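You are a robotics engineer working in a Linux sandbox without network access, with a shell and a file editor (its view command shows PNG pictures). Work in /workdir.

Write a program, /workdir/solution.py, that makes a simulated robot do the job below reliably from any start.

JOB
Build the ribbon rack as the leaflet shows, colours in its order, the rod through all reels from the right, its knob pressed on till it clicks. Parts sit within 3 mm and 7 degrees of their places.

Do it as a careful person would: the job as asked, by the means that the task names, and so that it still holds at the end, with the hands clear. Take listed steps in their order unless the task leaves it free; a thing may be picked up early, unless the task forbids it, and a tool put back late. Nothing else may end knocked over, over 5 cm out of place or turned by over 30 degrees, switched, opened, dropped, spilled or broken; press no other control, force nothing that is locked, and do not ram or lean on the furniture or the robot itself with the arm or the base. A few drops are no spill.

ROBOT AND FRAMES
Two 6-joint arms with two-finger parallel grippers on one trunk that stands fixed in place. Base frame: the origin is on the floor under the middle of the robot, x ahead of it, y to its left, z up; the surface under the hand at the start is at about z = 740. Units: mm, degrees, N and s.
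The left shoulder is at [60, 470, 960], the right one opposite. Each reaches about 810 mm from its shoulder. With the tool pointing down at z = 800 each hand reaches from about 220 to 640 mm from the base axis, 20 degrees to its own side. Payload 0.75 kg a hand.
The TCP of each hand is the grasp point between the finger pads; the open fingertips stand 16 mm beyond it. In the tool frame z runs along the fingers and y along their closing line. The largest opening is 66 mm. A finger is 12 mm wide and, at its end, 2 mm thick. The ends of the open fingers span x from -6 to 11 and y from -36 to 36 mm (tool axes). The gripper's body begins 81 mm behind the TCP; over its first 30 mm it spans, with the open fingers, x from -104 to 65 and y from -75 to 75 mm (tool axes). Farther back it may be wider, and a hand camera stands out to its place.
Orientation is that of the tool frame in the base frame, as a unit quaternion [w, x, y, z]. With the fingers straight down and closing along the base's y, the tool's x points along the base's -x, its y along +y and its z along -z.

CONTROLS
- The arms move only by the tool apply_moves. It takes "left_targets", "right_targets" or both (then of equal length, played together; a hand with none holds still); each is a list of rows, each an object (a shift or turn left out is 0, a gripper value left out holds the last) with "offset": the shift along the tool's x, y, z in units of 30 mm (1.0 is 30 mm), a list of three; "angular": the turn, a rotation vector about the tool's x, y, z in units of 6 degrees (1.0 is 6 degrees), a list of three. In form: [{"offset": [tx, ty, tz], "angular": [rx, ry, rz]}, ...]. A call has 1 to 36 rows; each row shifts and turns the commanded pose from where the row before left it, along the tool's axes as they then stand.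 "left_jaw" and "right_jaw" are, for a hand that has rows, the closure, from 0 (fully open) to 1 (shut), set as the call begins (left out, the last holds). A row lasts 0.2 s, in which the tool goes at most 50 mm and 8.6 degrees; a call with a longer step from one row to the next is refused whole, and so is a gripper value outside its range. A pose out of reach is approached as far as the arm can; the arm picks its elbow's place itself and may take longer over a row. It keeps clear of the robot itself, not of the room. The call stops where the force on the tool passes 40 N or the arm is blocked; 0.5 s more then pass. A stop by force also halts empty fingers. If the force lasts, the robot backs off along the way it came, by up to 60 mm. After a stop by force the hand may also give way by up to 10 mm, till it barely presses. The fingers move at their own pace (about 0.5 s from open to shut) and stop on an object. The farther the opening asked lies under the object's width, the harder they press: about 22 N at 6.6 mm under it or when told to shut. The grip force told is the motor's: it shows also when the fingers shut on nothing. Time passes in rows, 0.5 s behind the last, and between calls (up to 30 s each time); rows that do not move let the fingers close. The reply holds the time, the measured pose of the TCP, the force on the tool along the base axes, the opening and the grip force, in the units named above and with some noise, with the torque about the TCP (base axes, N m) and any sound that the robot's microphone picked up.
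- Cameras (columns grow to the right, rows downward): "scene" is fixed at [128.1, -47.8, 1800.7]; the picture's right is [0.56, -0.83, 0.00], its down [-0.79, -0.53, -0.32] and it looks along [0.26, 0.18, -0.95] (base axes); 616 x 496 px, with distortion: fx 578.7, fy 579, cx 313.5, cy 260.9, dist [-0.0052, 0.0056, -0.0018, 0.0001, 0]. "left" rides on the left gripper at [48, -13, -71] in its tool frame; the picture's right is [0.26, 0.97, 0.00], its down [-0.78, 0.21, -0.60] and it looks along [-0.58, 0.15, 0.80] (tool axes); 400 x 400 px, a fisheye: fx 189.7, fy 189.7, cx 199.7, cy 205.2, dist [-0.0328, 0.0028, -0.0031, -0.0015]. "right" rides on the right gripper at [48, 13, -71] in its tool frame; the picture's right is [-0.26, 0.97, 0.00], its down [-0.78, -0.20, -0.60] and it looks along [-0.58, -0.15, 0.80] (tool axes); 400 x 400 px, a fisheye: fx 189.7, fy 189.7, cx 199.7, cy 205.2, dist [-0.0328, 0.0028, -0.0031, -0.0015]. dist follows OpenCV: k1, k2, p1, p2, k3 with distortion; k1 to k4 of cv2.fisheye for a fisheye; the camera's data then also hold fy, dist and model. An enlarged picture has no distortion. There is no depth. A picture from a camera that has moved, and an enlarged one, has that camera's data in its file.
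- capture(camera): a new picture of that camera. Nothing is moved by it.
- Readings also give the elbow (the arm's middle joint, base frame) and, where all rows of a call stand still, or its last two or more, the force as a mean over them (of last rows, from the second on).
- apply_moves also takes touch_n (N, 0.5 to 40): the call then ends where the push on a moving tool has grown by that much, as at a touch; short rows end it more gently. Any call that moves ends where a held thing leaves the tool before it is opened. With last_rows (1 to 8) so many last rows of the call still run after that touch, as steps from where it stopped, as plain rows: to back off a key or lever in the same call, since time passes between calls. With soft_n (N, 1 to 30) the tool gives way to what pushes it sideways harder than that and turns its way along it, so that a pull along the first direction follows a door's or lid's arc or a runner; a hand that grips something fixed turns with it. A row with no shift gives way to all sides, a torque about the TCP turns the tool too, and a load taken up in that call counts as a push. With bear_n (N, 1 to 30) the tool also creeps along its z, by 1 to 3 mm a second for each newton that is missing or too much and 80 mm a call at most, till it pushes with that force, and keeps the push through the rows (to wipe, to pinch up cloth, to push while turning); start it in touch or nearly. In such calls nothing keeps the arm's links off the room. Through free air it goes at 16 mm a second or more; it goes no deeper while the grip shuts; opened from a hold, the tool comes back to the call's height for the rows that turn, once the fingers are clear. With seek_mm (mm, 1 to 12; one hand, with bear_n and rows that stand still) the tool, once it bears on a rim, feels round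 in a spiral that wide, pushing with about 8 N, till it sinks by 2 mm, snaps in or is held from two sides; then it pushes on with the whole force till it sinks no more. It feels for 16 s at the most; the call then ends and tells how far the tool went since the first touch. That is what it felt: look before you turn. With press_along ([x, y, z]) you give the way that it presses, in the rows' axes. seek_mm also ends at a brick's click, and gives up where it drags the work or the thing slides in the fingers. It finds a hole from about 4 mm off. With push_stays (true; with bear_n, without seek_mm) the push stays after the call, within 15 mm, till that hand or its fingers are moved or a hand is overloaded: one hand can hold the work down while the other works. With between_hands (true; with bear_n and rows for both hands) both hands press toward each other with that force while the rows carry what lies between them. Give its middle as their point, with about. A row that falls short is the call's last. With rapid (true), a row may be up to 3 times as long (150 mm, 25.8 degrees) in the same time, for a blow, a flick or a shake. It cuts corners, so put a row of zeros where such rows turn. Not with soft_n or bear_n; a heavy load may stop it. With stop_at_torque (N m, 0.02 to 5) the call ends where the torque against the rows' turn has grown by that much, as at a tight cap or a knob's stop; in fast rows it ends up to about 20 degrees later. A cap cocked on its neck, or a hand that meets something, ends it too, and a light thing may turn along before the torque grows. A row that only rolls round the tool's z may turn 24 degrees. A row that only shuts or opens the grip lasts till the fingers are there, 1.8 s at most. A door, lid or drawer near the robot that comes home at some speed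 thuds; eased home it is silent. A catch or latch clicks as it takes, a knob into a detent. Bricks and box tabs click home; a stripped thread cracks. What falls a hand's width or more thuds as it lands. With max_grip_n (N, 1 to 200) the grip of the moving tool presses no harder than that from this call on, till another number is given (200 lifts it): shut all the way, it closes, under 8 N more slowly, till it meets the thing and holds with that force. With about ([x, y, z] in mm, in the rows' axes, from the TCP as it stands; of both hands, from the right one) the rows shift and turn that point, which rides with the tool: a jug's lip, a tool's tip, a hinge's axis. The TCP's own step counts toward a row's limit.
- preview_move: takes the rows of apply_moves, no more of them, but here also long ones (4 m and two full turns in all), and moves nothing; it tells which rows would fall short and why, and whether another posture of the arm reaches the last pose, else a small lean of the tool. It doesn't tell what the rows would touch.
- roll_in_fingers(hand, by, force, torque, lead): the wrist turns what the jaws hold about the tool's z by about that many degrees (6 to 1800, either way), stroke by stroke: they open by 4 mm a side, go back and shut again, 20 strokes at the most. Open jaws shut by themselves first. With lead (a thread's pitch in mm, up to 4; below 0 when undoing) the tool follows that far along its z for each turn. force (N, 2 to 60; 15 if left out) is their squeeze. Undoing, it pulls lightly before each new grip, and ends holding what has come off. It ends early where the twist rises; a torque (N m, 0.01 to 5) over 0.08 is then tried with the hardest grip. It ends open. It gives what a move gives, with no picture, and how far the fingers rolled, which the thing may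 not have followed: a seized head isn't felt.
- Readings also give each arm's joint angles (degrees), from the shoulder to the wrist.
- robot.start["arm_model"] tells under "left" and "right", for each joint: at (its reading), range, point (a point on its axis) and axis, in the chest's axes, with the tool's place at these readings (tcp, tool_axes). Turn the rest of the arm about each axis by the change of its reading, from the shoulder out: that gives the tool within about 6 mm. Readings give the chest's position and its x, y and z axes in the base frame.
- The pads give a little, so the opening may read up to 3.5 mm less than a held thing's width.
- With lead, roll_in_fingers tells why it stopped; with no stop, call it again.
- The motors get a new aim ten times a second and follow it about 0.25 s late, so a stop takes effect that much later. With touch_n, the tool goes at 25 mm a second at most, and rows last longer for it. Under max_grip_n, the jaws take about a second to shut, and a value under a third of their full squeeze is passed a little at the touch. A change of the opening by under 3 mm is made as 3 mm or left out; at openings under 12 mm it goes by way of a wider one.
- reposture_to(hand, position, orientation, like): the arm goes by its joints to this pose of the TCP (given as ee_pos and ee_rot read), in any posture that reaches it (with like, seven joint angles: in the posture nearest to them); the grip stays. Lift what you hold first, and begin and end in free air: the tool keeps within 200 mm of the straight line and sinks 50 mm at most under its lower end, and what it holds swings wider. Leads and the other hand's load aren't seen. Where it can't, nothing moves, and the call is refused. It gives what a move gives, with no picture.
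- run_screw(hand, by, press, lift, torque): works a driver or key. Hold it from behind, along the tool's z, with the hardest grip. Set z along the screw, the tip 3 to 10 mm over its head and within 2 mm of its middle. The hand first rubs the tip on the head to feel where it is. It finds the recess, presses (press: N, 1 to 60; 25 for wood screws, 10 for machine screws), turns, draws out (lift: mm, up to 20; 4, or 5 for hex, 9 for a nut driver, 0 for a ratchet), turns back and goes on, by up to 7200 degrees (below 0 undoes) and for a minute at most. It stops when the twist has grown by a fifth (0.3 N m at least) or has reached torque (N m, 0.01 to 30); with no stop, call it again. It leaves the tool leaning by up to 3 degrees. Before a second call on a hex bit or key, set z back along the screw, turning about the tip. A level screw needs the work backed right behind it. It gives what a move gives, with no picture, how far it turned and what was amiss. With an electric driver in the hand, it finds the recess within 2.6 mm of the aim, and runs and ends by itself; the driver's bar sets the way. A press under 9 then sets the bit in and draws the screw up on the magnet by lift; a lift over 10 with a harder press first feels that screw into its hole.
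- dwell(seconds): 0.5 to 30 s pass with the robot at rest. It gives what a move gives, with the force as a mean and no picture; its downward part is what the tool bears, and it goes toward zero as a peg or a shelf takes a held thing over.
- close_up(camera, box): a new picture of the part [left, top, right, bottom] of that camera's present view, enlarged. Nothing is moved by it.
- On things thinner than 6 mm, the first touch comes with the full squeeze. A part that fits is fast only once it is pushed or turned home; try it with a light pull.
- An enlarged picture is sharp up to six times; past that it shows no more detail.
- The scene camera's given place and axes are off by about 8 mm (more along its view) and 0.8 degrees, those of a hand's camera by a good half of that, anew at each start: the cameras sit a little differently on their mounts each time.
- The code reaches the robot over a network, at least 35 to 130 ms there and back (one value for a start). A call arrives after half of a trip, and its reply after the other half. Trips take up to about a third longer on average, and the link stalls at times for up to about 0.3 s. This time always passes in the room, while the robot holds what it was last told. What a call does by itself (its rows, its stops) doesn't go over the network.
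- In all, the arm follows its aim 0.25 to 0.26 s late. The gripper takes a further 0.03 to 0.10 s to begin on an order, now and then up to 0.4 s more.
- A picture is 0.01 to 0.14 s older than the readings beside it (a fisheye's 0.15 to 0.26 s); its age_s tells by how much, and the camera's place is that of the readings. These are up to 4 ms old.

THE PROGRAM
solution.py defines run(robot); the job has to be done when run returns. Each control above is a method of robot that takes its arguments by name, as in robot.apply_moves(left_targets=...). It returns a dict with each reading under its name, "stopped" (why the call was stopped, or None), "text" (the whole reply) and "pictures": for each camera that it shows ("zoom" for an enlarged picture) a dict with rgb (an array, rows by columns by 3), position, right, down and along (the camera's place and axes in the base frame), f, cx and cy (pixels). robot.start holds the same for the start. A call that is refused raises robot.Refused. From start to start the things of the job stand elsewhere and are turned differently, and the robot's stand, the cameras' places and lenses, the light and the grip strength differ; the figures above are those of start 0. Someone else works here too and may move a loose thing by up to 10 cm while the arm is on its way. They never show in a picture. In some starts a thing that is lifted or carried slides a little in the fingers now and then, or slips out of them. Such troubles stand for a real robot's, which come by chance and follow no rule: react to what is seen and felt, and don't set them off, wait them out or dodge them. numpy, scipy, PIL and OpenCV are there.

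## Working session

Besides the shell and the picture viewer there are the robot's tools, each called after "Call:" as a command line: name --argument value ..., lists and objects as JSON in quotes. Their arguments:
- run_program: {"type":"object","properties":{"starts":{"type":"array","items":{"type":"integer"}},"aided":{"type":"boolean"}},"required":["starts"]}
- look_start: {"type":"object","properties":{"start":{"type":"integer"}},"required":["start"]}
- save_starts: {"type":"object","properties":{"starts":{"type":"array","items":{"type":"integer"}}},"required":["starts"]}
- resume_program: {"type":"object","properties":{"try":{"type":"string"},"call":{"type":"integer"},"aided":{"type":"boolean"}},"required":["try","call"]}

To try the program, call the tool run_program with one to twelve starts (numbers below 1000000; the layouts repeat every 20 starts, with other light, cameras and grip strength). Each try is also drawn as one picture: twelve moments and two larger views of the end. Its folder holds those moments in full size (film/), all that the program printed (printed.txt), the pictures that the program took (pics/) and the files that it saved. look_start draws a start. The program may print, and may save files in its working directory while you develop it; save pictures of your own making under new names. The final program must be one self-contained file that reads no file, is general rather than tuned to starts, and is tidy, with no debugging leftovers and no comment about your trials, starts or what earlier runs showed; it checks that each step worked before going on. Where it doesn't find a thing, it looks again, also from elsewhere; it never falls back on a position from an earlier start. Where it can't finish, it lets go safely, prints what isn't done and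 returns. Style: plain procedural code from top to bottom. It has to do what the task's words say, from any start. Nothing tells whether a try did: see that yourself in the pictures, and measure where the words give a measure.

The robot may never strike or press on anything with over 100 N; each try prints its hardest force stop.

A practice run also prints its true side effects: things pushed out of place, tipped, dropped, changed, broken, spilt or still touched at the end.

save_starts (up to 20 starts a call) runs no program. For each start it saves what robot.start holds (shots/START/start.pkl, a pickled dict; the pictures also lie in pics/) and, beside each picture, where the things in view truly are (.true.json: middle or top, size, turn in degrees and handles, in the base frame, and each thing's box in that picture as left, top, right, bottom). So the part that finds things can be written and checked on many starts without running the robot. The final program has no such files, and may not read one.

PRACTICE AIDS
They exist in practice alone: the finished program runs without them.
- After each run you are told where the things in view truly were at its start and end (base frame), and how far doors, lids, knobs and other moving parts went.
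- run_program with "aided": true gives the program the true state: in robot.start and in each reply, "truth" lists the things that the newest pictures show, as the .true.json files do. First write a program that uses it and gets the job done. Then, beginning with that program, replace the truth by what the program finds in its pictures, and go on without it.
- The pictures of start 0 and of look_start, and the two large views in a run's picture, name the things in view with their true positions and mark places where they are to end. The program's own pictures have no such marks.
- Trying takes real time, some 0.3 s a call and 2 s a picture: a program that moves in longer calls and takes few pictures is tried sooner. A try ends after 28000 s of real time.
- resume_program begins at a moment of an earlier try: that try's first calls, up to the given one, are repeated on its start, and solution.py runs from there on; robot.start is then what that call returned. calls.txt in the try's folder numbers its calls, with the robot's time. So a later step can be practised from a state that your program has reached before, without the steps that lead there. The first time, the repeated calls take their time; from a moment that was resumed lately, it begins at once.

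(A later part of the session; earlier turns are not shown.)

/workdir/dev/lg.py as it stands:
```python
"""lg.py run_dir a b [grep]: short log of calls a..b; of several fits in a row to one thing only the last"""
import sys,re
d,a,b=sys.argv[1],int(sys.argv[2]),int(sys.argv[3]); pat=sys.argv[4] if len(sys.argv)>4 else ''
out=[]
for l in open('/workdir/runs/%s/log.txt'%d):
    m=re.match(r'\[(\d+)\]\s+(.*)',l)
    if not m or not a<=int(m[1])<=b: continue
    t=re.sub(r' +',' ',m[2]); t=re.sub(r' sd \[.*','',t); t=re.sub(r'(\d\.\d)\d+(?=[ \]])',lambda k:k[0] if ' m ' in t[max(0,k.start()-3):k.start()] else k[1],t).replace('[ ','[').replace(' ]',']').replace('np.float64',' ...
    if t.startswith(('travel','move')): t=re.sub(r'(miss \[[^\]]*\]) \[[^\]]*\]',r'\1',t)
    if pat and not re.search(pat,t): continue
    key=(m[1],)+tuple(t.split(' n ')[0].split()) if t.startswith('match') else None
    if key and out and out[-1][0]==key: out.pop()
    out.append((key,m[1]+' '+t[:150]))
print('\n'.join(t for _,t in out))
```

Call:
run_program --starts '[212,213,214,215,216,217,218,219,238,239,202,207]'

```text
start 212: the program ran to its end; ended at 687 s after 396 calls; force stops 0; side effects: none; picture: runs/033_start212/film.png
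truly, at the start (base frame, mm): ribbon rack base middle [510.0, 10.0, 752.0], turned -68.0 degrees; rack end middle [514.0, 428.0, 784.0], turned -81.0 degrees; rack divider middle [520.0, 388.0, 783.0], turned -81.0 degrees; rack divider middle [526.0, 349.0, 783.0], turned -81.0 degrees; rack divider middle [532.0, 309.0, 783.0], turned -81.0 degrees; rack divider middle [539.0, 270.0, 783.0], turned -81.0 degrees; rack end middle [545.0, 230.0, 784.0], turned -81.0 degrees; red satin reel middle [393.0, 262.0, 778.0], turned 88.0 degrees; yellow satin reel middle [400.0, 424.0, 778.0], turned 87.0 degrees; green satin reel middle [391.0, 208.0, 778.0], turned 88.0 degrees; blue satin reel middle [398.0, 370.0, 778.0], turned 87.0 degrees; purple satin reel middle [395.0, 316.0, 778.0], turned 88.0 degrees; reel rod middle [370.0, -309.0, 760.0], turned 2.0 degrees; guide bar middle [537.0, -196.0, 746.0], turned -4.0 degrees; rod knob middle [313.0, 29.0, 750.0], turned 155.0 degrees; reel cradle middle [395.0, 316.0, 747.0], turned -92.0 degrees
truly, at the end (base frame, mm): ribbon rack base middle [455.0, 33.0, 752.0], turned -96.0 degrees; rack end middle [463.0, 113.0, 786.0], turned -96.0 degrees; rack divider middle [460.0, -13.0, 785.0], turned -96.0 degrees; rack divider middle [463.0, 17.0, 785.0], turned -96.0 degrees; rack divider middle [467.0, 48.0, 785.0], turned -96.0 degrees; rack divider middle [470.0, 79.0, 785.0], turned -96.0 degrees; rack end middle [447.0, -46.0, 786.0], turned -96.0 degrees; red satin reel middle [471.0, 93.0, 789.0], turned -6.0 degrees; yellow satin reel middle [468.0, 64.0, 789.0], turned -6.0 degrees; green satin reel middle [464.0, 33.0, 789.0], turned -6.0 degrees; blue satin reel middle [461.0, 3.0, 789.0], turned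 -6.0 degrees; purple satin reel middle [458.0, -29.0, 789.0], turned -6.0 degrees; reel rod middle [464.0, 30.0, 792.0], turned 174.0 degrees; guide bar middle [422.0, 35.0, 818.0], turned 84.0 degrees; rod knob middle [474.0, 126.0, 792.0], turned -6.0 degrees; rod rest middle [341.0, -324.0, 751.0], turned -86.0 degrees
[396] The rack is built.
calls 396 cpu 91 rss 374

start 213: the program ran to its end; ended at 925 s after 507 calls; force stops 0; side effects: none; picture: runs/033_start213/film.png
truly, at the start (base frame, mm): ribbon rack base middle [386.0, 114.0, 752.0], turned 1.0 degrees; rack end middle [413.0, 486.0, 784.0], turned -84.0 degrees; rack divider middle [417.0, 447.0, 783.0], turned -84.0 degrees; rack divider middle [421.0, 407.0, 783.0], turned -84.0 degrees; rack divider middle [425.0, 367.0, 783.0], turned -84.0 degrees; rack divider middle [429.0, 327.0, 783.0], turned -84.0 degrees; rack end middle [433.0, 287.0, 784.0], turned -84.0 degrees; red satin reel middle [233.0, 278.0, 778.0], turned 81.0 degrees; yellow satin reel middle [259.0, 438.0, 778.0], turned 81.0 degrees; green satin reel middle [225.0, 224.0, 778.0], turned 81.0 degrees; blue satin reel middle [250.0, 384.0, 778.0], turned 81.0 degrees; purple satin reel middle [242.0, 331.0, 778.0], turned 81.0 degrees; reel rod middle [360.0, -223.0, 760.0], turned -19.0 degrees; guide bar middle [320.0, -81.0, 746.0], turned 179.0 degrees; rod knob middle [240.0, 107.0, 750.0], turned -102.0 degrees; rod rest middle [327.0, -227.0, 751.0], turned -108.0 degrees
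truly, at the end (base frame, mm): ribbon rack base middle [369.0, 159.0, 752.0], turned -80.0 degrees; rack end middle [356.0, 237.0, 786.0], turned -80.0 degrees; rack divider middle [387.0, 115.0, 785.0], turned -80.0 degrees; rack divider middle [382.0, 146.0, 785.0], turned -80.0 degrees; rack divider middle [377.0, 176.0, 785.0], turned -80.0 degrees; rack divider middle [372.0, 206.0, 785.0], turned -80.0 degrees; rack end middle [383.0, 80.0, 786.0], turned -80.0 degrees; red satin reel middle [368.0, 221.0, 789.0], turned -170.0 degrees; yellow satin reel middle [373.0, 192.0, 789.0], turned -172.0 degrees; green satin reel middle [379.0, 161.0, 789.0], turned 10.0 degrees; blue satin reel middle [384.0, 131.0, 789.0], turned -170.0 degrees; purple satin reel middle [390.0, 101.0, 789.0], turned -171.0 degrees; reel rod middle [380.0, 158.0, 792.0], turned -170.0 degrees; guide bar middle [338.0, 154.0, 818.0], turned 100.0 degrees; rod knob middle [362.0, 253.0, 792.0], turned 10.0 degrees; reel cradle middle [241.0, 331.0, 747.0], turned -99.0 degrees
[100] Trouble while setting in the end 0: stopped in row 4 (left hand): the held thing left the tool; the commanded pose is now the meas
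[101] Trouble while setting in the end 0: the end 0 has slipped out of the fingers
[311] Trouble while threading the rod: stopped in row 8 (right hand): the held thing left the tool; the commanded pose is now the measur
[313] Trouble while threading the rod: the rod has slipped out of the fingers
[371] Trouble while threading the rod: the rod does not get through
[507] The rack is built.
calls 507 cpu 178 rss 373

start 214: the program ran to its end; ended at 660 s after 392 calls; force stops 0; side effects: none; picture: runs/033_start214/film.png
truly, at the start (base frame, mm): ribbon rack base middle [354.0, -127.0, 752.0], turned -138.0 degrees; rack end middle [457.0, 313.0, 784.0], turned -73.0 degrees; rack divider middle [469.0, 275.0, 783.0], turned -73.0 degrees; rack divider middle [481.0, 236.0, 783.0], turned -73.0 degrees; rack divider middle [493.0, 198.0, 783.0], turned -73.0 degrees; rack divider middle [505.0, 160.0, 783.0], turned -73.0 degrees; rack end middle [517.0, 122.0, 784.0], turned -73.0 degrees; red satin reel middle [272.0, 163.0, 778.0], turned 103.0 degrees; yellow satin reel middle [235.0, 320.0, 778.0], turned 103.0 degrees; green satin reel middle [284.0, 110.0, 778.0], turned 103.0 degrees; blue satin reel middle [248.0, 268.0, 778.0], turned 103.0 degrees; purple satin reel middle [260.0, 215.0, 778.0], turned 103.0 degrees; reel rod middle [421.0, -371.0, 760.0], turned 24.0 degrees; guide bar middle [372.0, -409.0, 762.0], turned -65.0 degrees; rod knob middle [359.0, 31.0, 750.0], turned 54.0 degrees; reel cradle middle [260.0, 215.0, 747.0], turned -77.0 degrees
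truly, at the end (base frame, mm): ribbon rack base middle [386.0, -19.0, 752.0], turned -106.0 degrees; rack end middle [408.0, 58.0, 786.0], turned -106.0 degrees; rack divider middle [383.0, -66.0, 785.0], turned -106.0 degrees; rack divider middle [391.0, -36.0, 785.0], turned -106.0 degrees; rack divider middle [400.0, -7.0, 785.0], turned -106.0 degrees; rack divider middle [409.0, 23.0, 785.0], turned -106.0 degrees; rack end middle [364.0, -95.0, 786.0], turned -106.0 degrees; red satin reel middle [413.0, 36.0, 789.0], turned -16.0 degrees; yellow satin reel middle [404.0, 8.0, 789.0], turned 163.0 degrees; green satin reel middle [396.0, -21.0, 789.0], turned 163.0 degrees; blue satin reel middle [387.0, -51.0, 789.0], turned -17.0 degrees; purple satin reel middle [378.0, -80.0, 789.0], turned -17.0 degrees; reel rod middle [395.0, -24.0, 792.0], turned -20.0 degrees; guide bar middle [355.0, -11.0, 818.0], turned 74.0 degrees; rod knob middle [423.0, 69.0, 792.0], turned 163.0 degrees; rod rest middle [399.0, -396.0, 751.0], turned -65.0 degrees
[392] The rack is built.
calls 392 cpu 91 rss 373

start 215: the program ran to its end; ended at 641 s after 385 calls; force stops 0; side effects: none; picture: runs/033_start215/film.png
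truly, at the start (base frame, mm): ribbon rack base middle [483.0, 27.0, 752.0], turned -72.0 degrees; rack end middle [505.0, 450.0, 784.0], turned -82.0 degrees; rack divider middle [510.0, 411.0, 783.0], turned -82.0 degrees; rack divider middle [516.0, 371.0, 783.0], turned -82.0 degrees; rack divider middle [522.0, 332.0, 783.0], turned -82.0 degrees; rack divider middle [527.0, 292.0, 783.0], turned -82.0 degrees; rack end middle [533.0, 252.0, 784.0], turned -82.0 degrees; red satin reel middle [305.0, 319.0, 778.0], turned 74.0 degrees; yellow satin reel middle [350.0, 474.0, 778.0], turned 74.0 degrees; green satin reel middle [291.0, 267.0, 778.0], turned 74.0 degrees; blue satin reel middle [335.0, 423.0, 778.0], turned 74.0 degrees; purple satin reel middle [320.0, 371.0, 778.0], turned 74.0 degrees; reel rod middle [334.0, -255.0, 760.0], turned 24.0 degrees; guide bar middle [444.0, -233.0, 746.0], turned -87.0 degrees; rod knob middle [342.0, 41.0, 750.0], turned 9.0 degrees; reel cradle middle [320.0, 371.0, 747.0], turned -106.0 degrees
truly, at the end (base frame, mm): ribbon rack base middle [450.0, 42.0, 752.0], turned -95.0 degrees; rack end middle [456.0, 121.0, 786.0], turned -95.0 degrees; rack divider middle [456.0, -5.0, 785.0], turned -95.0 degrees; rack divider middle [459.0, 26.0, 785.0], turned -94.0 degrees; rack divider middle [461.0, 56.0, 785.0], turned -95.0 degrees; rack divider middle [464.0, 87.0, 785.0], turned -95.0 degrees; rack end middle [443.0, -38.0, 786.0], turned -95.0 degrees; red satin reel middle [464.0, 101.0, 789.0], turned -4.0 degrees; yellow satin reel middle [462.0, 72.0, 789.0], turned -5.0 degrees; green satin reel middle [459.0, 42.0, 789.0], turned -5.0 degrees; blue satin reel middle [457.0, 11.0, 789.0],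 turned -5.0 degrees; purple satin reel middle [454.0, -21.0, 789.0], turned -5.0 degrees; reel rod middle [459.0, 39.0, 792.0], turned -5.0 degrees; guide bar middle [418.0, 44.0, 818.0], turned -95.0 degrees; rod knob middle [467.0, 136.0, 792.0], turned 175.0 degrees; reel cradle middle [319.0, 371.0, 747.0], turned -106.0 degrees
[385] The rack is built.
calls 385 cpu 91 rss 373

start 216: the program ran to its end; ended at 637 s after 393 calls; force stops 0; side effects: none; picture: runs/033_start216/film.png
truly, at the start (base frame, mm): ribbon rack base middle [495.0, -59.0, 752.0], turned -111.0 degrees; rack end middle [545.0, 309.0, 784.0], turned -98.0 degrees; rack divider middle [540.0, 269.0, 783.0], turned -98.0 degrees; rack divider middle [535.0, 230.0, 783.0], turned -98.0 degrees; rack divider middle [529.0, 190.0, 783.0], turned -98.0 degrees; rack divider middle [524.0, 150.0, 783.0], turned -98.0 degrees; rack end middle [519.0, 111.0, 784.0], turned -98.0 degrees; red satin reel middle [413.0, 242.0, 778.0], turned 89.0 degrees; yellow satin reel middle [415.0, 404.0, 778.0], turned 89.0 degrees; green satin reel middle [412.0, 188.0, 778.0], turned 89.0 degrees; blue satin reel middle [414.0, 350.0, 778.0], turned 89.0 degrees; purple satin reel middle [413.0, 296.0, 778.0], turned 89.0 degrees; reel rod middle [337.0, -229.0, 760.0], turned -18.0 degrees; guide bar middle [415.0, -393.0, 746.0], turned 90.0 degrees; rod knob middle [346.0, 142.0, 750.0], turned 68.0 degrees; rod rest middle [304.0, -233.0, 751.0], turned -107.0 degrees
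truly, at the end (base frame, mm): ribbon rack base middle [358.0, -4.0, 752.0], turned -96.0 degrees; rack end middle [368.0, 75.0, 786.0], turned -96.0 degrees; rack divider middle [363.0, -51.0, 785.0], turned -96.0 degrees; rack divider middle [367.0, -20.0, 785.0], turned -96.0 degrees; rack divider middle [370.0, 10.0, 785.0], turned -96.0 degrees; rack divider middle [374.0, 41.0, 785.0], turned -96.0 degrees; rack end middle [350.0, -83.0, 786.0], turned -96.0 degrees; red satin reel middle [376.0, 55.0, 789.0], turned 124.0 degrees; yellow satin reel middle [372.0, 26.0, 789.0], turned -7.0 degrees; green satin reel middle [369.0, -5.0, 789.0], turned 173.0 degrees; blue satin reel middle [365.0, -35.0, 789.0], turned 173.0 degrees; purple satin reel middle [362.0, -65.0, 789.0], turned 173.0 degrees; reel rod middle [369.0, -6.0, 792.0], turned -38.0 degrees; guide bar middle [327.0, 1.0, 818.0], turned -96.0 degrees; rod knob middle [380.0, 90.0, 792.0], turned -7.0 degrees; reel cradle middle [413.0, 296.0, 747.0], turned -91.0 degrees
[393] The rack is built.
calls 393 cpu 92 rss 373

start 217: the program ran to its end; ended at 694 s after 462 calls; force stops 0; side effects: none; picture: runs/033_start217/film.png
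truly, at the start (base frame, mm): ribbon rack base middle [515.0, 30.0, 752.0], turned -95.0 degrees; rack end middle [510.0, 385.0, 784.0], turned -96.0 degrees; rack divider middle [506.0, 345.0, 783.0], turned -96.0 degrees; rack divider middle [502.0, 305.0, 783.0], turned -96.0 degrees; rack divider middle [498.0, 265.0, 783.0], turned -96.0 degrees; rack divider middle [494.0, 225.0, 783.0], turned -96.0 degrees; rack end middle [490.0, 185.0, 784.0], turned -96.0 degrees; red satin reel middle [307.0, 293.0, 778.0], turned 82.0 degrees; yellow satin reel middle [330.0, 453.0, 778.0], turned 82.0 degrees; green satin reel middle [300.0, 240.0, 778.0], turned 82.0 degrees; blue satin reel middle [322.0, 400.0, 778.0], turned 82.0 degrees; purple satin reel middle [315.0, 346.0, 778.0], turned 82.0 degrees; reel rod middle [493.0, -198.0, 760.0], turned 7.0 degrees; guide bar middle [406.0, -177.0, 762.0], turned 98.0 degrees; rod knob middle [307.0, 40.0, 750.0], turned -19.0 degrees; reel cradle middle [315.0, 346.0, 747.0], turned -98.0 degrees
truly, at the end (base frame, mm): ribbon rack base middle [450.0, 52.0, 752.0], turned -93.0 degrees; rack end middle [454.0, 132.0, 786.0], turned -93.0 degrees; rack divider middle [457.0, 5.0, 785.0], turned -93.0 degrees; rack divider middle [459.0, 36.0, 785.0], turned -93.0 degrees; rack divider middle [461.0, 67.0, 785.0], turned -93.0 degrees; rack divider middle [463.0, 98.0, 785.0], turned -93.0 degrees; rack end middle [445.0, -28.0, 786.0], turned -93.0 degrees; red satin reel middle [464.0, 113.0, 789.0], turned -3.0 degrees; yellow satin reel middle [462.0, 83.0, 789.0], turned -3.0 degrees; green satin reel middle [461.0, 52.0, 789.0], turned -3.0 degrees; blue satin reel middle [459.0, 21.0, 789.0], turned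 -3.0 degrees; purple satin reel middle [457.0, -10.0, 789.0], turned -3.0 degrees; reel rod middle [461.0, 50.0, 792.0], turned -125.0 degrees; guide bar middle [418.0, 56.0, 818.0], turned 87.0 degrees; rod knob middle [466.0, 147.0, 792.0], turned 177.0 degrees; reel cradle middle [314.0, 347.0, 747.0], turned -98.0 degrees
[462] The rack is built.
calls 462 cpu 99 rss 378

start 218: the program ran to its end; ended at 872 s after 511 calls; force stops 0; side effects: none; picture: runs/033_start218/film.png
truly, at the start (base frame, mm): ribbon rack base middle [569.0, -10.0, 752.0], turned -62.0 degrees; rack end middle [564.0, 425.0, 784.0], turned -77.0 degrees; rack divider middle [573.0, 386.0, 783.0], turned -77.0 degrees; rack divider middle [582.0, 347.0, 783.0], turned -77.0 degrees; rack divider middle [591.0, 308.0, 783.0], turned -77.0 degrees; rack divider middle [600.0, 269.0, 783.0], turned -77.0 degrees; rack end middle [609.0, 230.0, 784.0], turned -77.0 degrees; red satin reel middle [371.0, 144.0, 778.0], turned 93.0 degrees; yellow satin reel middle [363.0, 305.0, 778.0], turned 93.0 degrees; green satin reel middle [373.0, 90.0, 778.0], turned 93.0 degrees; blue satin reel middle [366.0, 251.0, 778.0], turned 92.0 degrees; purple satin reel middle [368.0, 198.0, 778.0], turned 93.0 degrees; reel rod middle [385.0, -221.0, 760.0], turned -15.0 degrees; guide bar middle [324.0, -219.0, 762.0], turned -104.0 degrees; rod knob middle [399.0, 22.0, 750.0], turned 2.0 degrees; rod rest middle [353.0, -227.0, 751.0], turned -104.0 degrees
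truly, at the end (base frame, mm): ribbon rack base middle [495.0, 20.0, 752.0], turned -99.0 degrees; rack end middle [507.0, 99.0, 786.0], turned -99.0 degrees; rack divider middle [498.0, -27.0, 785.0], turned -99.0 degrees; rack divider middle [503.0, 3.0, 785.0], turned -99.0 degrees; rack divider middle [508.0, 34.0, 785.0], turned -99.0 degrees; rack divider middle [512.0, 64.0, 785.0], turned -99.0 degrees; rack end middle [483.0, -59.0, 786.0], turned -99.0 degrees; red satin reel middle [515.0, 78.0, 789.0], turned -8.0 degrees; yellow satin reel middle [510.0, 49.0, 789.0], turned -9.0 degrees; green satin reel middle [506.0, 19.0, 789.0], turned -9.0 degrees; blue satin reel middle [501.0, -12.0, 789.0], turned -9.0 degrees; purple satin reel middle [497.0, -42.0, 789.0], turned -9.0 degrees; reel rod middle [506.0, 16.0, 792.0], turned -9.0 degrees; guide bar middle [464.0, 24.0, 818.0], turned -99.0 degrees; rod knob middle [520.0, 112.0, 792.0], turned 172.0 degrees
[47] Trouble while laying the base: stopped in row 10 (left hand): the held thing left the tool; the commanded pose is now the measured
[48] Trouble while laying the base: the base has slipped out of the fingers
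[145] Trouble while setting in the end 1: the right hand cannot get at the end 1
[380] Trouble while threading the rod: stopped in row 7 (right hand): the held thing left the tool; the commanded pose is now the measur
[382] Trouble while threading the rod: the rod has slipped out of the fingers
[511] The rack is built.
calls 511 cpu 122 rss 390

start 219: the program ran to its end; ended at 742 s after 438 calls; force stops 0; side effects: none; picture: runs/033_start219/film.png
truly, at the start (base frame, mm): ribbon rack base middle [456.0, -60.0, 752.0], turned -102.0 degrees; rack end middle [507.0, 333.0, 784.0], turned -117.0 degrees; rack divider middle [489.0, 297.0, 783.0], turned -117.0 degrees; rack divider middle [471.0, 262.0, 783.0], turned -117.0 degrees; rack divider middle [452.0, 226.0, 783.0], turned -117.0 degrees; rack divider middle [434.0, 190.0, 783.0], turned -117.0 degrees; rack end middle [416.0, 155.0, 784.0], turned -117.0 degrees; red satin reel middle [273.0, 241.0, 778.0], turned 96.0 degrees; yellow satin reel middle [256.0, 402.0, 778.0], turned 96.0 degrees; green satin reel middle [279.0, 188.0, 778.0], turned 96.0 degrees; blue satin reel middle [262.0, 349.0, 778.0], turned 96.0 degrees; purple satin reel middle [267.0, 295.0, 778.0], turned 96.0 degrees; reel rod middle [290.0, -284.0, 760.0], turned 6.0 degrees; guide bar middle [232.0, -304.0, 762.0], turned -83.0 degrees; rod knob middle [314.0, 53.0, 750.0], turned 30.0 degrees; slotted stand middle [461.0, 244.0, 750.0], turned -117.0 degrees
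truly, at the end (base frame, mm): ribbon rack base middle [408.0, -18.0, 752.0], turned -106.0 degrees; rack end middle [430.0, 59.0, 786.0], turned -106.0 degrees; rack divider middle [405.0, -65.0, 785.0], turned -106.0 degrees; rack divider middle [414.0, -36.0, 785.0], turned -106.0 degrees; rack divider middle [422.0, -6.0, 785.0], turned -106.0 degrees; rack divider middle [431.0, 24.0, 785.0], turned -106.0 degrees; rack end middle [386.0, -95.0, 786.0], turned -106.0 degrees; red satin reel middle [435.0, 37.0, 789.0], turned 164.0 degrees; yellow satin reel middle [427.0, 10.0, 789.0], turned -16.0 degrees; green satin reel middle [418.0, -20.0, 789.0], turned -16.0 degrees; blue satin reel middle [410.0, -50.0, 789.0], turned -16.0 degrees; purple satin reel middle [401.0, -80.0, 789.0], turned -16.0 degrees; reel rod middle [417.0, -23.0, 792.0], turned -15.0 degrees; guide bar middle [377.0, -11.0, 818.0], turned -106.0 degrees; rod knob middle [444.0, 70.0, 792.0], turned 164.0 degrees; rod rest middle [262.0, -301.0, 751.0], turned -83.0 degrees
[275] Trouble while setting in the reel 4: stopped in row 5 (left hand): the held thing left the tool; the commanded pose is now the mea
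[276] Trouble while setting in the reel 4: the reel 4 has slipped out of the fingers
[397] Trouble while laying the bar: the right hand has no free way
[400] Trouble while laying the bar: the right hand has no free way
[438] The rack is built.
calls 438 cpu 96 rss 372

start 238: the program ran to its end; ended at 695 s after 415 calls; force stops 0; side effects: none; picture: runs/033_start238/film.png
truly, at the start (base frame, mm): ribbon rack base middle [569.0, -10.0, 752.0], turned -62.0 degrees; rack end middle [564.0, 425.0, 784.0], turned -77.0 degrees; rack divider middle [573.0, 386.0, 783.0], turned -77.0 degrees; rack divider middle [582.0, 347.0, 783.0], turned -77.0 degrees; rack divider middle [591.0, 308.0, 783.0], turned -77.0 degrees; rack divider middle [600.0, 269.0, 783.0], turned -77.0 degrees; rack end middle [609.0, 230.0, 784.0], turned -77.0 degrees; red satin reel middle [371.0, 144.0, 778.0], turned 93.0 degrees; yellow satin reel middle [363.0, 305.0, 778.0], turned 93.0 degrees; green satin reel middle [373.0, 90.0, 778.0], turned 93.0 degrees; blue satin reel middle [366.0, 251.0, 778.0], turned 92.0 degrees; purple satin reel middle [368.0, 198.0, 778.0], turned 93.0 degrees; reel rod middle [385.0, -221.0, 760.0], turned -15.0 degrees; guide bar middle [324.0, -219.0, 762.0], turned -104.0 degrees; rod knob middle [399.0, 22.0, 750.0], turned 2.0 degrees; rod rest middle [353.0, -227.0, 751.0], turned -104.0 degrees
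truly, at the end (base frame, mm): ribbon rack base middle [486.0, -5.0, 752.0], turned -100.0 degrees; rack end middle [500.0, 74.0, 786.0], turned -100.0 degrees; rack divider middle [487.0, -53.0, 785.0], turned -100.0 degrees; rack divider middle [493.0, -22.0, 785.0], turned -100.0 degrees; rack divider middle [498.0, 8.0, 785.0], turned -100.0 degrees; rack divider middle [504.0, 38.0, 785.0], turned -100.0 degrees; rack end middle [472.0, -84.0, 786.0], turned -100.0 degrees; red satin reel middle [506.0, 53.0, 789.0], turned -10.0 degrees; yellow satin reel middle [501.0, 23.0, 789.0], turned -10.0 degrees; green satin reel middle [496.0, -6.0, 789.0], turned -10.0 degrees; blue satin reel middle [491.0, -37.0, 789.0], turned -10.0 degrees; purple satin reel middle [486.0, -67.0, 789.0], turned -10.0 degrees; reel rod middle [496.0, -8.0, 792.0], turned -11.0 degrees; guide bar middle [454.0, -1.0, 818.0], turned 80.0 degrees; rod knob middle [512.0, 87.0, 792.0], turned -10.0 degrees
[374] Trouble while laying the bar: stopped in row 4 (right hand): the held thing left the tool; the commanded pose is now the measured 
[376] Trouble while laying the bar: the bar has slipped out of the fingers
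[415] The rack is built.
calls 415 cpu 104 rss 369

start 239: the program ran to its end; ended at 703 s after 401 calls; force stops 0; side effects: none; picture: runs/033_start239/film.png
truly, at the start (base frame, mm): ribbon rack base middle [456.0, -60.0, 752.0], turned -102.0 degrees; rack end middle [507.0, 333.0, 784.0], turned -117.0 degrees; rack divider middle [489.0, 297.0, 783.0], turned -117.0 degrees; rack divider middle [471.0, 262.0, 783.0], turned -117.0 degrees; rack divider middle [452.0, 226.0, 783.0], turned -117.0 degrees; rack divider middle [434.0, 190.0, 783.0], turned -117.0 degrees; rack end middle [416.0, 155.0, 784.0], turned -117.0 degrees; red satin reel middle [273.0, 241.0, 778.0], turned 96.0 degrees; yellow satin reel middle [256.0, 402.0, 778.0], turned 96.0 degrees; green satin reel middle [279.0, 187.0, 778.0], turned 96.0 degrees; blue satin reel middle [262.0, 349.0, 778.0], turned 96.0 degrees; purple satin reel middle [267.0, 295.0, 778.0], turned 96.0 degrees; reel rod middle [290.0, -284.0, 760.0], turned 6.0 degrees; guide bar middle [232.0, -304.0, 762.0], turned -83.0 degrees; rod knob middle [314.0, 53.0, 750.0], turned 30.0 degrees; rod rest middle [262.0, -301.0, 751.0], turned -83.0 degrees
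truly, at the end (base frame, mm): ribbon rack base middle [408.0, 0.0, 752.0], turned -103.0 degrees; rack end middle [427.0, 77.0, 786.0], turned -103.0 degrees; rack divider middle [408.0, -46.0, 785.0], turned -103.0 degrees; rack divider middle [415.0, -18.0, 785.0], turned -103.0 degrees; rack divider middle [422.0, 12.0, 785.0], turned -103.0 degrees; rack divider middle [429.0, 42.0, 785.0], turned -103.0 degrees; rack end middle [391.0, -76.0, 786.0], turned -103.0 degrees; red satin reel middle [433.0, 55.0, 789.0], turned 160.0 degrees; yellow satin reel middle [426.0, 27.0, 789.0], turned 168.0 degrees; green satin reel middle [419.0, -3.0, 789.0], turned -14.0 degrees; blue satin reel middle [412.0, -31.0, 789.0], turned -14.0 degrees; purple satin reel middle [406.0, -61.0, 790.0], turned -24.0 degrees; reel rod middle [419.0, -2.0, 792.0], turned 31.0 degrees; guide bar middle [377.0, 8.0, 818.0], turned -103.0 degrees; rod knob middle [441.0, 92.0, 792.0], turned 167.0 degrees; rod rest middle [262.0, -301.0, 751.0], turned -83.0 degrees
[401] The rack is built.
calls 401 cpu 89 rss 372

start 202: the program ran to its end; ended at 710 s after 420 calls; force stops 0; side effects: none; picture: runs/033_start202/film.png
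truly, at the start (base frame, mm): ribbon rack base middle [387.0, -14.0, 752.0], turned 71.0 degrees; rack end middle [444.0, 373.0, 784.0], turned -91.0 degrees; rack divider middle [443.0, 333.0, 783.0], turned -91.0 degrees; rack divider middle [442.0, 293.0, 783.0], turned -91.0 degrees; rack divider middle [441.0, 253.0, 783.0], turned -91.0 degrees; rack divider middle [440.0, 213.0, 783.0], turned -91.0 degrees; rack end middle [439.0, 173.0, 784.0], turned -91.0 degrees; red satin reel middle [259.0, 262.0, 778.0], turned 89.0 degrees; yellow satin reel middle [263.0, 424.0, 778.0], turned 88.0 degrees; green satin reel middle [258.0, 208.0, 778.0], turned 89.0 degrees; blue satin reel middle [262.0, 370.0, 778.0], turned 88.0 degrees; purple satin reel middle [260.0, 316.0, 778.0], turned 89.0 degrees; reel rod middle [280.0, -262.0, 760.0], turned 25.0 degrees; guide bar middle [437.0, -217.0, 746.0], turned 155.0 degrees; rod knob middle [355.0, 243.0, 750.0], turned -52.0 degrees; slotted stand middle [442.0, 273.0, 750.0], turned -91.0 degrees
truly, at the end (base frame, mm): ribbon rack base middle [390.0, 8.0, 752.0], turned -103.0 degrees; rack end middle [408.0, 85.0, 786.0], turned -103.0 degrees; rack divider middle [390.0, -39.0, 785.0], turned -103.0 degrees; rack divider middle [397.0, -10.0, 785.0], turned -103.0 degrees; rack divider middle [404.0, 20.0, 785.0], turned -103.0 degrees; rack divider middle [410.0, 50.0, 785.0], turned -103.0 degrees; rack end middle [372.0, -69.0, 786.0], turned -103.0 degrees; red satin reel middle [414.0, 64.0, 789.0], turned 167.0 degrees; yellow satin reel middle [407.0, 34.0, 789.0], turned -14.0 degrees; green satin reel middle [400.0, 4.0, 789.0], turned 168.0 degrees; blue satin reel middle [393.0, -25.0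, 789.0], turned -14.0 degrees; purple satin reel middle [387.0, -53.0, 789.0], turned 168.0 degrees; reel rod middle [400.0, 3.0, 792.0], turned 96.0 degrees; guide bar middle [359.0, 15.0, 818.0], turned 77.0 degrees; rod knob middle [422.0, 97.0, 792.0], turned 167.0 degrees; rod rest middle [259.0, -287.0, 751.0], turned -64.0 degrees
[49] Trouble while laying the base: stopped in row 36 (left hand): the held thing left the tool; the commanded pose is now the measured
[50] Trouble while laying the base: the base has slipped out of the fingers
[420] The rack is built.
calls 420 cpu 104 rss 386

start 207: the program ran to its end; ended at 781 s after 472 calls; force stops 0; side effects: none; picture: runs/033_start207/film.png
truly, at the start (base frame, mm): ribbon rack base middle [457.0, -72.0, 752.0], turned 11.0 degrees; rack end middle [512.0, 250.0, 784.0], turned -103.0 degrees; rack divider middle [503.0, 211.0, 783.0], turned -103.0 degrees; rack divider middle [494.0, 172.0, 783.0], turned -103.0 degrees; rack divider middle [486.0, 133.0, 783.0], turned -103.0 degrees; rack divider middle [477.0, 94.0, 783.0], turned -103.0 degrees; rack end middle [468.0, 55.0, 784.0], turned -103.0 degrees; red satin reel middle [302.0, 169.0, 778.0], turned 67.0 degrees; yellow satin reel middle [366.0, 318.0, 778.0], turned 67.0 degrees; green satin reel middle [280.0, 120.0, 778.0], turned 67.0 degrees; blue satin reel middle [344.0, 268.0, 778.0], turned 67.0 degrees; purple satin reel middle [323.0, 219.0, 778.0], turned 67.0 degrees; reel rod middle [325.0, -284.0, 760.0], turned -4.0 degrees; guide bar middle [420.0, -332.0, 746.0], turned 79.0 degrees; rod knob middle [267.0, -8.0, 750.0], turned 108.0 degrees; reel cradle middle [323.0, 219.0, 747.0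], turned -113.0 degrees
truly, at the end (base frame, mm): ribbon rack base middle [312.0, -38.0, 752.0], turned -99.0 degrees; rack end middle [325.0, 41.0, 786.0], turned -99.0 degrees; rack divider middle [315.0, -85.0, 785.0], turned -99.0 degrees; rack divider middle [320.0, -54.0, 785.0], turned -99.0 degrees; rack divider middle [324.0, -24.0, 785.0], turned -99.0 degrees; rack divider middle [329.0, 6.0, 785.0], turned -99.0 degrees; rack end middle [299.0, -117.0, 786.0], turned -99.0 degrees; red satin reel middle [332.0, 20.0, 789.0], turned -9.0 degrees; yellow satin reel middle [327.0, -8.0, 789.0], turned -9.0 degrees; green satin reel middle [322.0, -39.0, 789.0], turned -9.0 degrees; blue satin reel middle [318.0, -69.0, 789.0], turned -9.0 degrees; purple satin reel middle [313.0, -99.0, 789.0], turned -9.0 degrees; reel rod middle [322.0, -42.0, 792.0], turned -9.0 degrees; guide bar middle [280.0, -33.0, 818.0], turned 81.0 degrees; rod knob middle [337.0, 54.0, 792.0], turned -9.0 degrees; rod rest middle [294.0, -295.0, 751.0], turned -93.0 degrees
[377] Trouble while pressing the knob on: the knob is not where it was
[472] The rack is built.
calls 472 cpu 107 rss 372
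```

```bash
cd /workdir/dev; cp -r src src_033; cat judge.py; python3 judge.py <<'E'
212 455 33 463 113 447 -46 471 93 468 64 464 33 461 3 458 -29 422 35 474 126 464 30
213 369 159 356 237 383 80 368 221 373 192 379 161 384 131 390 101 338 154 362 253 380 158
214 386 -19 408 58 364 -95 413 36 404 8 396 -21 387 -51 378 -80 355 -11 423 69 395 -24
215 450 42 456 121 443 -38 464 101 462 72 459 42 457 11 454 -21 418 44 467 136 459 39
216 358 -4 368 75 350 -83 376 55 372 26 369 -5 365 -35 362 -65 327 1 380 90 369 -6
217 450 52 454 132 445 -28 464 113 462 83 461 52 459 21 457 -10 418 56 466 147 461 50
218 495 20 507 99 483 -59 515 78 510 49 506 19 501 -12 497 -42 464 24 520 112 506 16
219 408 -18 430 59 386 -95 435 37 427 10 418 -20 410 -50 401 -80 377 -11 444 70 417 -23
238 486 -5 500 74 472 -84 506 53 501 23 496 -6 491 -37 486 -67 454 -1 512 87 496 -8
239 408 0 427 77 391 -76 433 55 426 27 419 -3 412 -31 406 -61 377 8 441 92 419 -2
202 390 8 408 85 372 -69 414 64 407 34 400 4 393 -25 387 -53 359 15 422 97 400 3
207 312 -38 325 41 299 -117 332 20 327 -8 322 -39 318 -69 313 -99 280 -33 337 54 322 -42
E
```

```text
"""stdin: start  base x y  end0 x y  end1 x y | red yellow green blue purple | bar knob [rod] (x y each)"""
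import sys,numpy as np
goal=dict(red=(-62,10),yel=(-31,10),grn=(0,10),blu=(31,10),pur=(62,10),bar=(0,-32),knob=(-95.2,10),rod=(1.5,10))
for l in sys.stdin:
    v=l.replace('|',' ').split()
    if not v: continue
    p=np.array(v[1:],float).reshape(-1,2); b=p[0]; ex=p[2]-p[1]; ex/=np.linalg.norm(ex); R=np.array([ex,[-ex[1],ex[0]]])
    off={n:R@(q-b)-goal[n] for n,q in zip(goal,p[3:])}
    print(v[0],'max %.1f'%max(np.linalg.norm(o) for o in off.values()),' '.join('%s %.1f,%.1f'%(n,*o) for n,o in off.items()))
212 max 2.0 red 0.7,-0.1 yel -1.1,-0.2 grn -0.9,-1.0 blu -1.8,-1.0 pur -0.6,-0.8 bar 1.3,-1.0 knob 0.8,-0.4 rod 0.6,-0.7
213 max 1.7 red 0.7,-0.5 yel -0.8,-0.5 grn -0.3,0.2 blu -0.9,0.0 pur -1.3,0.9 bar -0.3,0.6 knob 1.4,-1.0 rod 1.3,0.7
214 max 1.8 red 1.7,0.7 yel 0.1,-0.2 grn -0.8,0.2 blu -0.5,-0.2 pur -1.2,-0.8 bar 0.9,-0.0 knob 0.4,1.2 rod 0.8,0.0
215 max 2.2 red 2.1,-0.9 yel 0.1,-0.5 grn -0.7,-1.0 blu -0.7,-0.5 pur 0.5,-0.9 bar 0.6,-0.1 knob 0.1,-0.7 rod 0.8,-0.8
216 max 2.0 red 1.3,1.2 yel -0.4,0.5 grn -0.3,1.0 blu -1.0,0.5 pur -1.8,0.9 bar -1.5,0.6 knob -0.7,1.2 rod -0.8,1.2
217 max 2.2 red 0.3,0.6 yel -0.6,0.2 grn -0.6,1.0 blu -0.6,0.7 pur -0.5,0.5 bar -2.2,-0.2 knob -0.5,0.6 rod -0.1,1.1
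218 max 2.0 red 1.7,1.1 yel 0.1,0.5 grn -0.7,1.0 blu -0.3,0.7 pur -1.0,1.3 bar 0.7,0.8 knob 0.5,0.9 rod 0.8,1.5
219 max 1.9 red 1.7,0.9 yel -1.1,0.6 grn -0.8,0.2 blu -0.8,0.7 pur -0.5,0.3 bar 1.8,0.3 knob 0.7,0.4 rod 0.8,0.0
238 max 1.7 red 1.4,-0.4 yel 0.8,-0.1 grn -0.8,0.0 blu -0.4,0.5 pur -1.0,0.8 bar 1.6,-0.2 knob 0.1,-0.5 rod -0.3,0.4
239 max 3.2 red 2.7,1.7 yel 0.6,1.3 grn 0.4,1.4 blu -1.7,1.0 pur -2.2,2.0 bar -0.7,-0.0 knob -1.9,1.1 rod -2.1,1.2
202 max 2.1 red 2.0,0.6 yel 1.8,0.6 grn 1.6,0.6 blu 0.5,0.4 pur -1.9,1.0 bar 0.2,0.2 knob 1.3,0.9 rod 1.1,0.9
207 max 2.2 red 1.5,0.3 yel -1.0,-0.1 grn -0.6,0.0 blu -1.4,1.0 pur -2.0,0.9 bar 0.3,-0.4 knob 0.4,-0.3 rod 0.8,0.5
```

View /workdir/runs/033_start239/film.png

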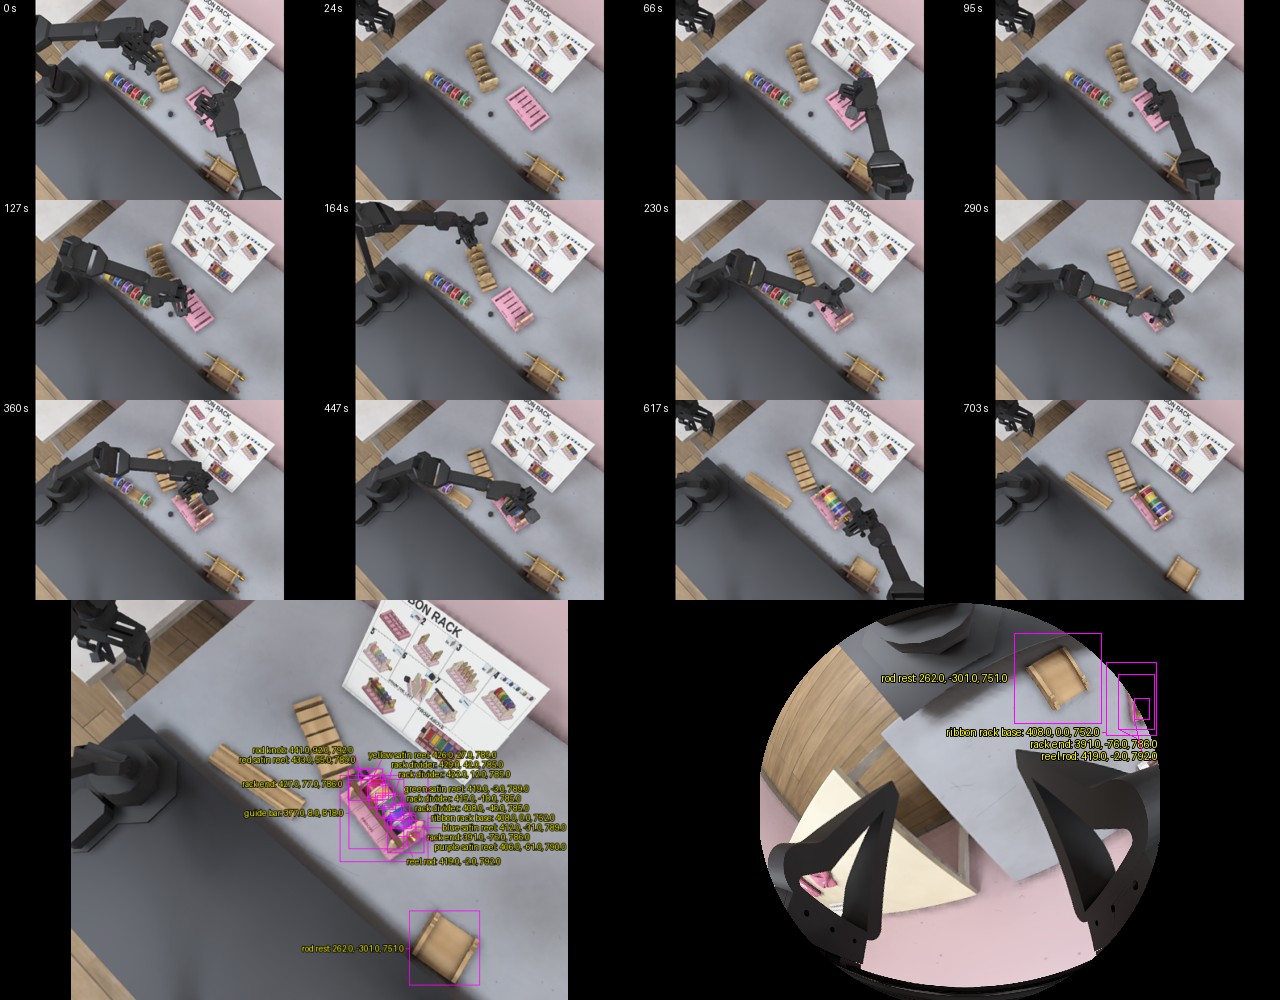

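```bash
cd /workdir/dev; n=$(grep -n 'STEP centring' ../runs/033_start239/log.txt | head -1 | sed 's/.*\[\([0-9]*\)\].*/\1/'); echo $n; python3 lg.py 033_start239 $((n-22)) $((n+40)) 'STEP|press|settle|CENTRED|match left (reel|knob|end)|TEXT' | cut -c1-170 | head -120; grep -h CENTRED ../runs/033_*/log.txt | sed "s/'//g; s/divider /d/g; s/reel /r/g; s/end /e/g"
```

```text
342
321 match left knob n 94 m 0.67 odd 1.2 chg [-0.7 0.0 0.2 0. 0.3 0.]
321 match left end 0 n 228 m 0.60 odd 2.2 chg [0.4 -0.0 -0.2 -0.1 -0.0 -0.0]
323 match left knob n 94 m 0.68 odd 0.1 chg [0.0 0.0 0.1 0. 0.0 0.0]
323 match left end 0 n 226 m 0.60 odd 1.1 chg [0.2 0.0 -0.1 -0.1 -0.0 -0.0]
325 match left knob n 92 m 0.68 odd 0.1 chg [0.0 0. 0.0 0. 0.0 0.0]
325 match left end 0 n 226 m 0.60 odd 0.7 chg [0.1 0.0 -0.0 -0.0 -0.0 -0.0]
329 settle left True 4 from [-0.0 0.3 1.6] [0. 0.1 -0.2] to [-1.2 0.0 0.7] [-0.1 0.0 -0.0]
331 match left knob n 92 m 0.68 odd 0.1 chg [0.0 -0.0 0.0 -0. -0.0 -0.0]
331 match left end 0 n 227 m 0.60 odd 5.2 chg [0.0 0.4 -0.0 -0.1 3.3 -0.1]
332 press 2 True knob [-8.3 -0.9 0.6] rod [-1.2 -0.3 -0.3] [0.64, 0.28, -1.4] [0.01, -0.57, -1.3]
333 press 4 True knob [-6.0 -1.7 0.9] rod [-2.1 -0.8 0.1] [1.26, 1.33, -1.1] [-1.01, -2.02, -1.5]
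334 press 6 True knob [-3.9 -1.1 0.6] rod [-2.1 0.3 0.6] [1.72, 4.19, -0.9] [-2.17, -4.97, -1.6]
335 press 8 True knob [-3.4 -0.6 1.3] rod [-1.9 0.7 0.5] [0.41, 7.36, -0.9] [-1.84, -6.65, -1.1]
336 press 10 True knob [-3.1 0.5 1.6] rod [-1.7 0.9 0.5] [2.03, 9.17, -1.1] [-2.59, -8.9, -1.0]
337 press 12 True knob [-2.9 0.8 1.7] rod [-1.9 1.0 0.7] [2.56, 10.9, 0.0] [-2.43, -10.22, -1.6]
338 press 14 True knob [-2.6 0.7 1.7] rod [-1.5 1.1 0.4] [1.46, 11.97, -0.3] [-3.78, -11.1, -0.8]
339 TEXT ['heard: snap']
339 press 16 True knob [-2.5 0.9 2.1] rod [-2.3 1.3 0.9] [1.83, 15.53, 0.1] [-3.49, -13.51, -2.1]
342 STEP centring the rod
344 match left end 0 n 232 m 0.57 odd 2.0 chg [-0.1 0.1 0.5 0.0 -0.3 0.2]
344 match left knob n 17 m 0.83 odd 12.7 chg [10.6 -0.0 -0.2 -0.0 0.0 -0.0]
344 match left end 1 n 239 m 0.62 odd 29.4 chg [1.1 1.3 1.4 -0.6 -5.1 0.2]
344 match left reel 0 n 204 m 0.49 odd 13.1 chg [-1.6 1.8 0.0 -0.0 -3.0 -1.4]
344 match left reel 1 n 238 m 0.77 odd 8.4 chg [-3.0 1.3 0.8 0.0 -1.1 1.2]
344 match left reel 2 n 114 m 0.66 odd 8.9 chg [-2.7 1.5 0.8 -0. -1.3 0.3]
344 match left reel 3 n 113 m 0.63 odd 10.5 chg [-2.4 1.9 0.7 -0.0 -1.2 0.8]
344 match left reel 4 n 90 m 0.63 odd 12.8 chg [-1.3 2.0 1.1 0. -2.2 0.2]
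349 settle right True 5 from [-13.8 -0. 0.] [0. 0. 0.] to [-0.4 -2.5 0.6] [-0.5 -0.7 -0.7]
350 match left end 0 n 231 m 0.58 odd 3.5 chg [-0.1 0.1 0.2 0.0 0.2 0.3]
350 match left knob n 52 m 0.73 odd 7.1 chg [-5.2 0.7 0.3 -0. -0.1 -0.1]
350 match left end 1 n 237 m 0.61 odd 20.7 chg [0.3 1.1 0.6 -0.2 -4.6 0.1]
350 match left reel 0 n 186 m 0.49 odd 10.9 chg [-0.9 1.7 -0.0 -0.0 -2.5 -1.0]
350 match left reel 1 n 154 m 0.48 odd 8.3 chg [-3.7 1.2 0.6 -0. 0.6 1.2]
350 match left reel 2 n 135 m 0.50 odd 10.6 chg [-1.7 0.1 0.3 0.0 -4.3 -0.4]
350 match left reel 3 n 112 m 0.59 odd 17.4 chg [-4.5 1.7 0.5 -0.0 -3.5 0.4]
350 match left reel 4 n 173 m 0.42 odd 20.6 chg [-6.7 1.8 0.2 -0.0 -1.9 1.6]
352 settle right True 2 from [3.2 -0. 0.] [0. 0. 0.] to [-0.3 0.8 2.4] [0.1 0.5 0.3]
353 match left end 0 n 233 m 0.59 odd 4.2 chg [-0.0 0.1 0.2 0.0 3.6 0.1]
353 match left knob n 54 m 0.73 odd 7.2 chg [-2. 1.0 0.4 -0.0 -0.0 -0.1]
353 match left end 1 n 229 m 0.59 odd 27.7 chg [-0.6 -1.0 -0.4 0.4 4.9 -0.1]
353 match left reel 0 n 123 m 0.64 odd 7.5 chg [2.9 1.4 0.1 -0.0 -0.1 0.1]
353 match left reel 1 n 338 m 0.63 odd 4.5 chg [-0.0 1.3 0.0 -0.0 1.3 0.6]
353 match left reel 2 n 311 m 0.68 odd 2.7 chg [0.4 1.0 -0.1 -0.0 -0.4 -0.2]
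353 match left reel 3 n 162 m 0.62 odd 5.1 chg [-1.6 1.3 -0.2 -0.0 1. 0.5]
353 match left reel 4 n 102 m 0.63 odd 5.5 chg [-3.1 1.1 0.0 -0.0 -0.8 0.2]
356 match left end 0 n 233 m 0.59 odd 1.0 chg [-0.1 0.3 0.1 0.0 0.0 0.0]
356 match left knob n 54 m 0.73 odd 7.1 chg [-2.0 1.0 0.4 -0.0 -0.0 -0.1]
356 match left end 1 n 231 m 0.61 odd 7.9 chg [-0.6 -0.3 -0.1 0.2 0.4 -0.1]
356 match left reel 0 n 130 m 0.65 odd 9.3 chg [2.9 1.6 -0.0 -0.0 -0.1 -0.3]
356 match left reel 1 n 185 m 0.57 odd 4.1 chg [1.1 1.3 -0.4 -0.0 -0.3 -0.4]
356 match left reel 2 n 301 m 0.68 odd 1.9 chg [0.4 0.8 -0.2 -0.0 0.1 -0.0]
356 match left reel 3 n 162 m 0.64 odd 3.6 chg [-1.5 1.0 -0.1 -0.0 1.1 0.4]
356 match left reel 4 n 112 m 0.59 odd 4.0 chg [-2.7 0.9 -0.1 -0.0 -0.6 0.2]
356 CENTRED {'end 0': 0.5, 'end 1': 0.8, 'divider 0': -0.0, 'divider 1': 0.0, 'divider 2': 0.0, 'divider 3': -0.0, 'reel 0': 2.9, 'reel 1': 1.2, 'reel 2':
356 STEP laying the bar
364 settle right True 3 from [-0.6 1.2 -0.5] [0.3 -0.1 -0.0] to [-0.1 -0.0 -0.7] [0.3 0.0 0.0]
369 settle right True 0 from [1.4 1.8 0.7] [0.2 -0.5 0.1] to [1.4 1.8 0.7] [0.2 -0.5 0.1]
379 settle right True 0 from [0.2 0.5 0.6] [-0.9 0.1 0.2] to [0.2 0.5 0.6] [-0.9 0.1 0.2]
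[394]   CENTRED {e0: 0.5, e1: 0.4, d0: 0.1, d1: 0.0, d2: 0.0, d3: 0.1, r0: 1.3, r1: 1.3, r2: 0.8, r3: -0.3, r4: -2.2, rod: 0.1, knob: -0.0}
[445]   CENTRED {e0: 0.7, e1: 0.6, d0: -0.1, d1: 0.0, d2: -0.0, d3: 0.1, r0: 2.1, r1: 0.4, r2: -0.5, r3: -0.4, r4: -1.0, rod: -0.8, knob: 1.0}
[358]   CENTRED {e0: 0.9, e1: 0.8, d0: -0.1, d1: 0.0, d2: 0.1, d3: 0.0, r0: 1.7, r1: -0.4, r2: -0.8, r3: -0.6, r4: -0.9, rod: 1.3, knob: 0.5}
[476]   CENTRED {e0: 0.6, e1: 0.0, d0: 0.0, d1: 0.1, d2: 0.2, d3: 0.2, r0: 1.1, r1: -0.8, r2: -0.4, r3: -0.5, r4: -0.6, rod: 0.8, knob: 0.1}
[367]   CENTRED {e0: 0.9, e1: 2.9, d0: 0.1, d1: -0.0, d2: 0.1, d3: -0.2, r0: 1.5, r1: 0.3, r2: -0.2, r3: -0.6, r4: -0.6, rod: 0.2, knob: -0.2}
[350]   CENTRED {e0: 1.1, e1: 1.4, d0: 0.1, d1: 0.1, d2: 0.2, d3: 0.2, r0: 2.1, r1: 0.2, r2: -0.3, r3: -0.2, r4: 0.1, rod: 2.2, knob: 0.2}
[358]   CENTRED {e0: 1.1, e1: 1.4, d0: -0.1, d1: 0.1, d2: -0.3, d3: -0.1, r0: 2.2, r1: -0.8, r2: -0.8, r3: -1.1, r4: -1.6, rod: 0.8, knob: -1.2}
[414]   CENTRED {e0: 0.9, e1: 0.2, d0: -0.0, d1: 0.1, d2: -0.1, d3: -0.1, r0: 1.4, r1: -1.2, r2: -1.0, r3: -1.1, r4: -1.1, rod: 1.3, knob: -0.4}
[483]   CENTRED {e0: 0.9, e1: 1.5, d0: -0.2, d1: -0.1, d2: 0.0, d3: 0.1, r0: 2.0, r1: -0.5, r2: 0.0, r3: 0.0, r4: -0.8, rod: 1.2, knob: 0.4}
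[388]   CENTRED {e0: 0.7, e1: 0.3, d0: 0.2, d1: 0.1, d2: 0.3, d3: 0.1, r0: 1.7, r1: -0.2, r2: 0.5, r3: -1.0, r4: -0.6, rod: 0.8, knob: 0.8}
[363]   CENTRED {e0: 1.1, e1: 2.7, d0: -0.1, d1: 0.0, d2: -0.1, d3: -0.1, r0: 2.2, r1: 0.5, r2: 0.3, r3: 0.1, r4: -0.4, rod: -0.2, knob: -0.4}
[356]   CENTRED {e0: 0.5, e1: 0.8, d0: -0.0, d1: 0.0, d2: 0.0, d3: -0.0, r0: 2.9, r1: 1.2, r2: 0.5, r3: -1.4, r4: -2.7, rod: -1.5, knob: -2.1}
```

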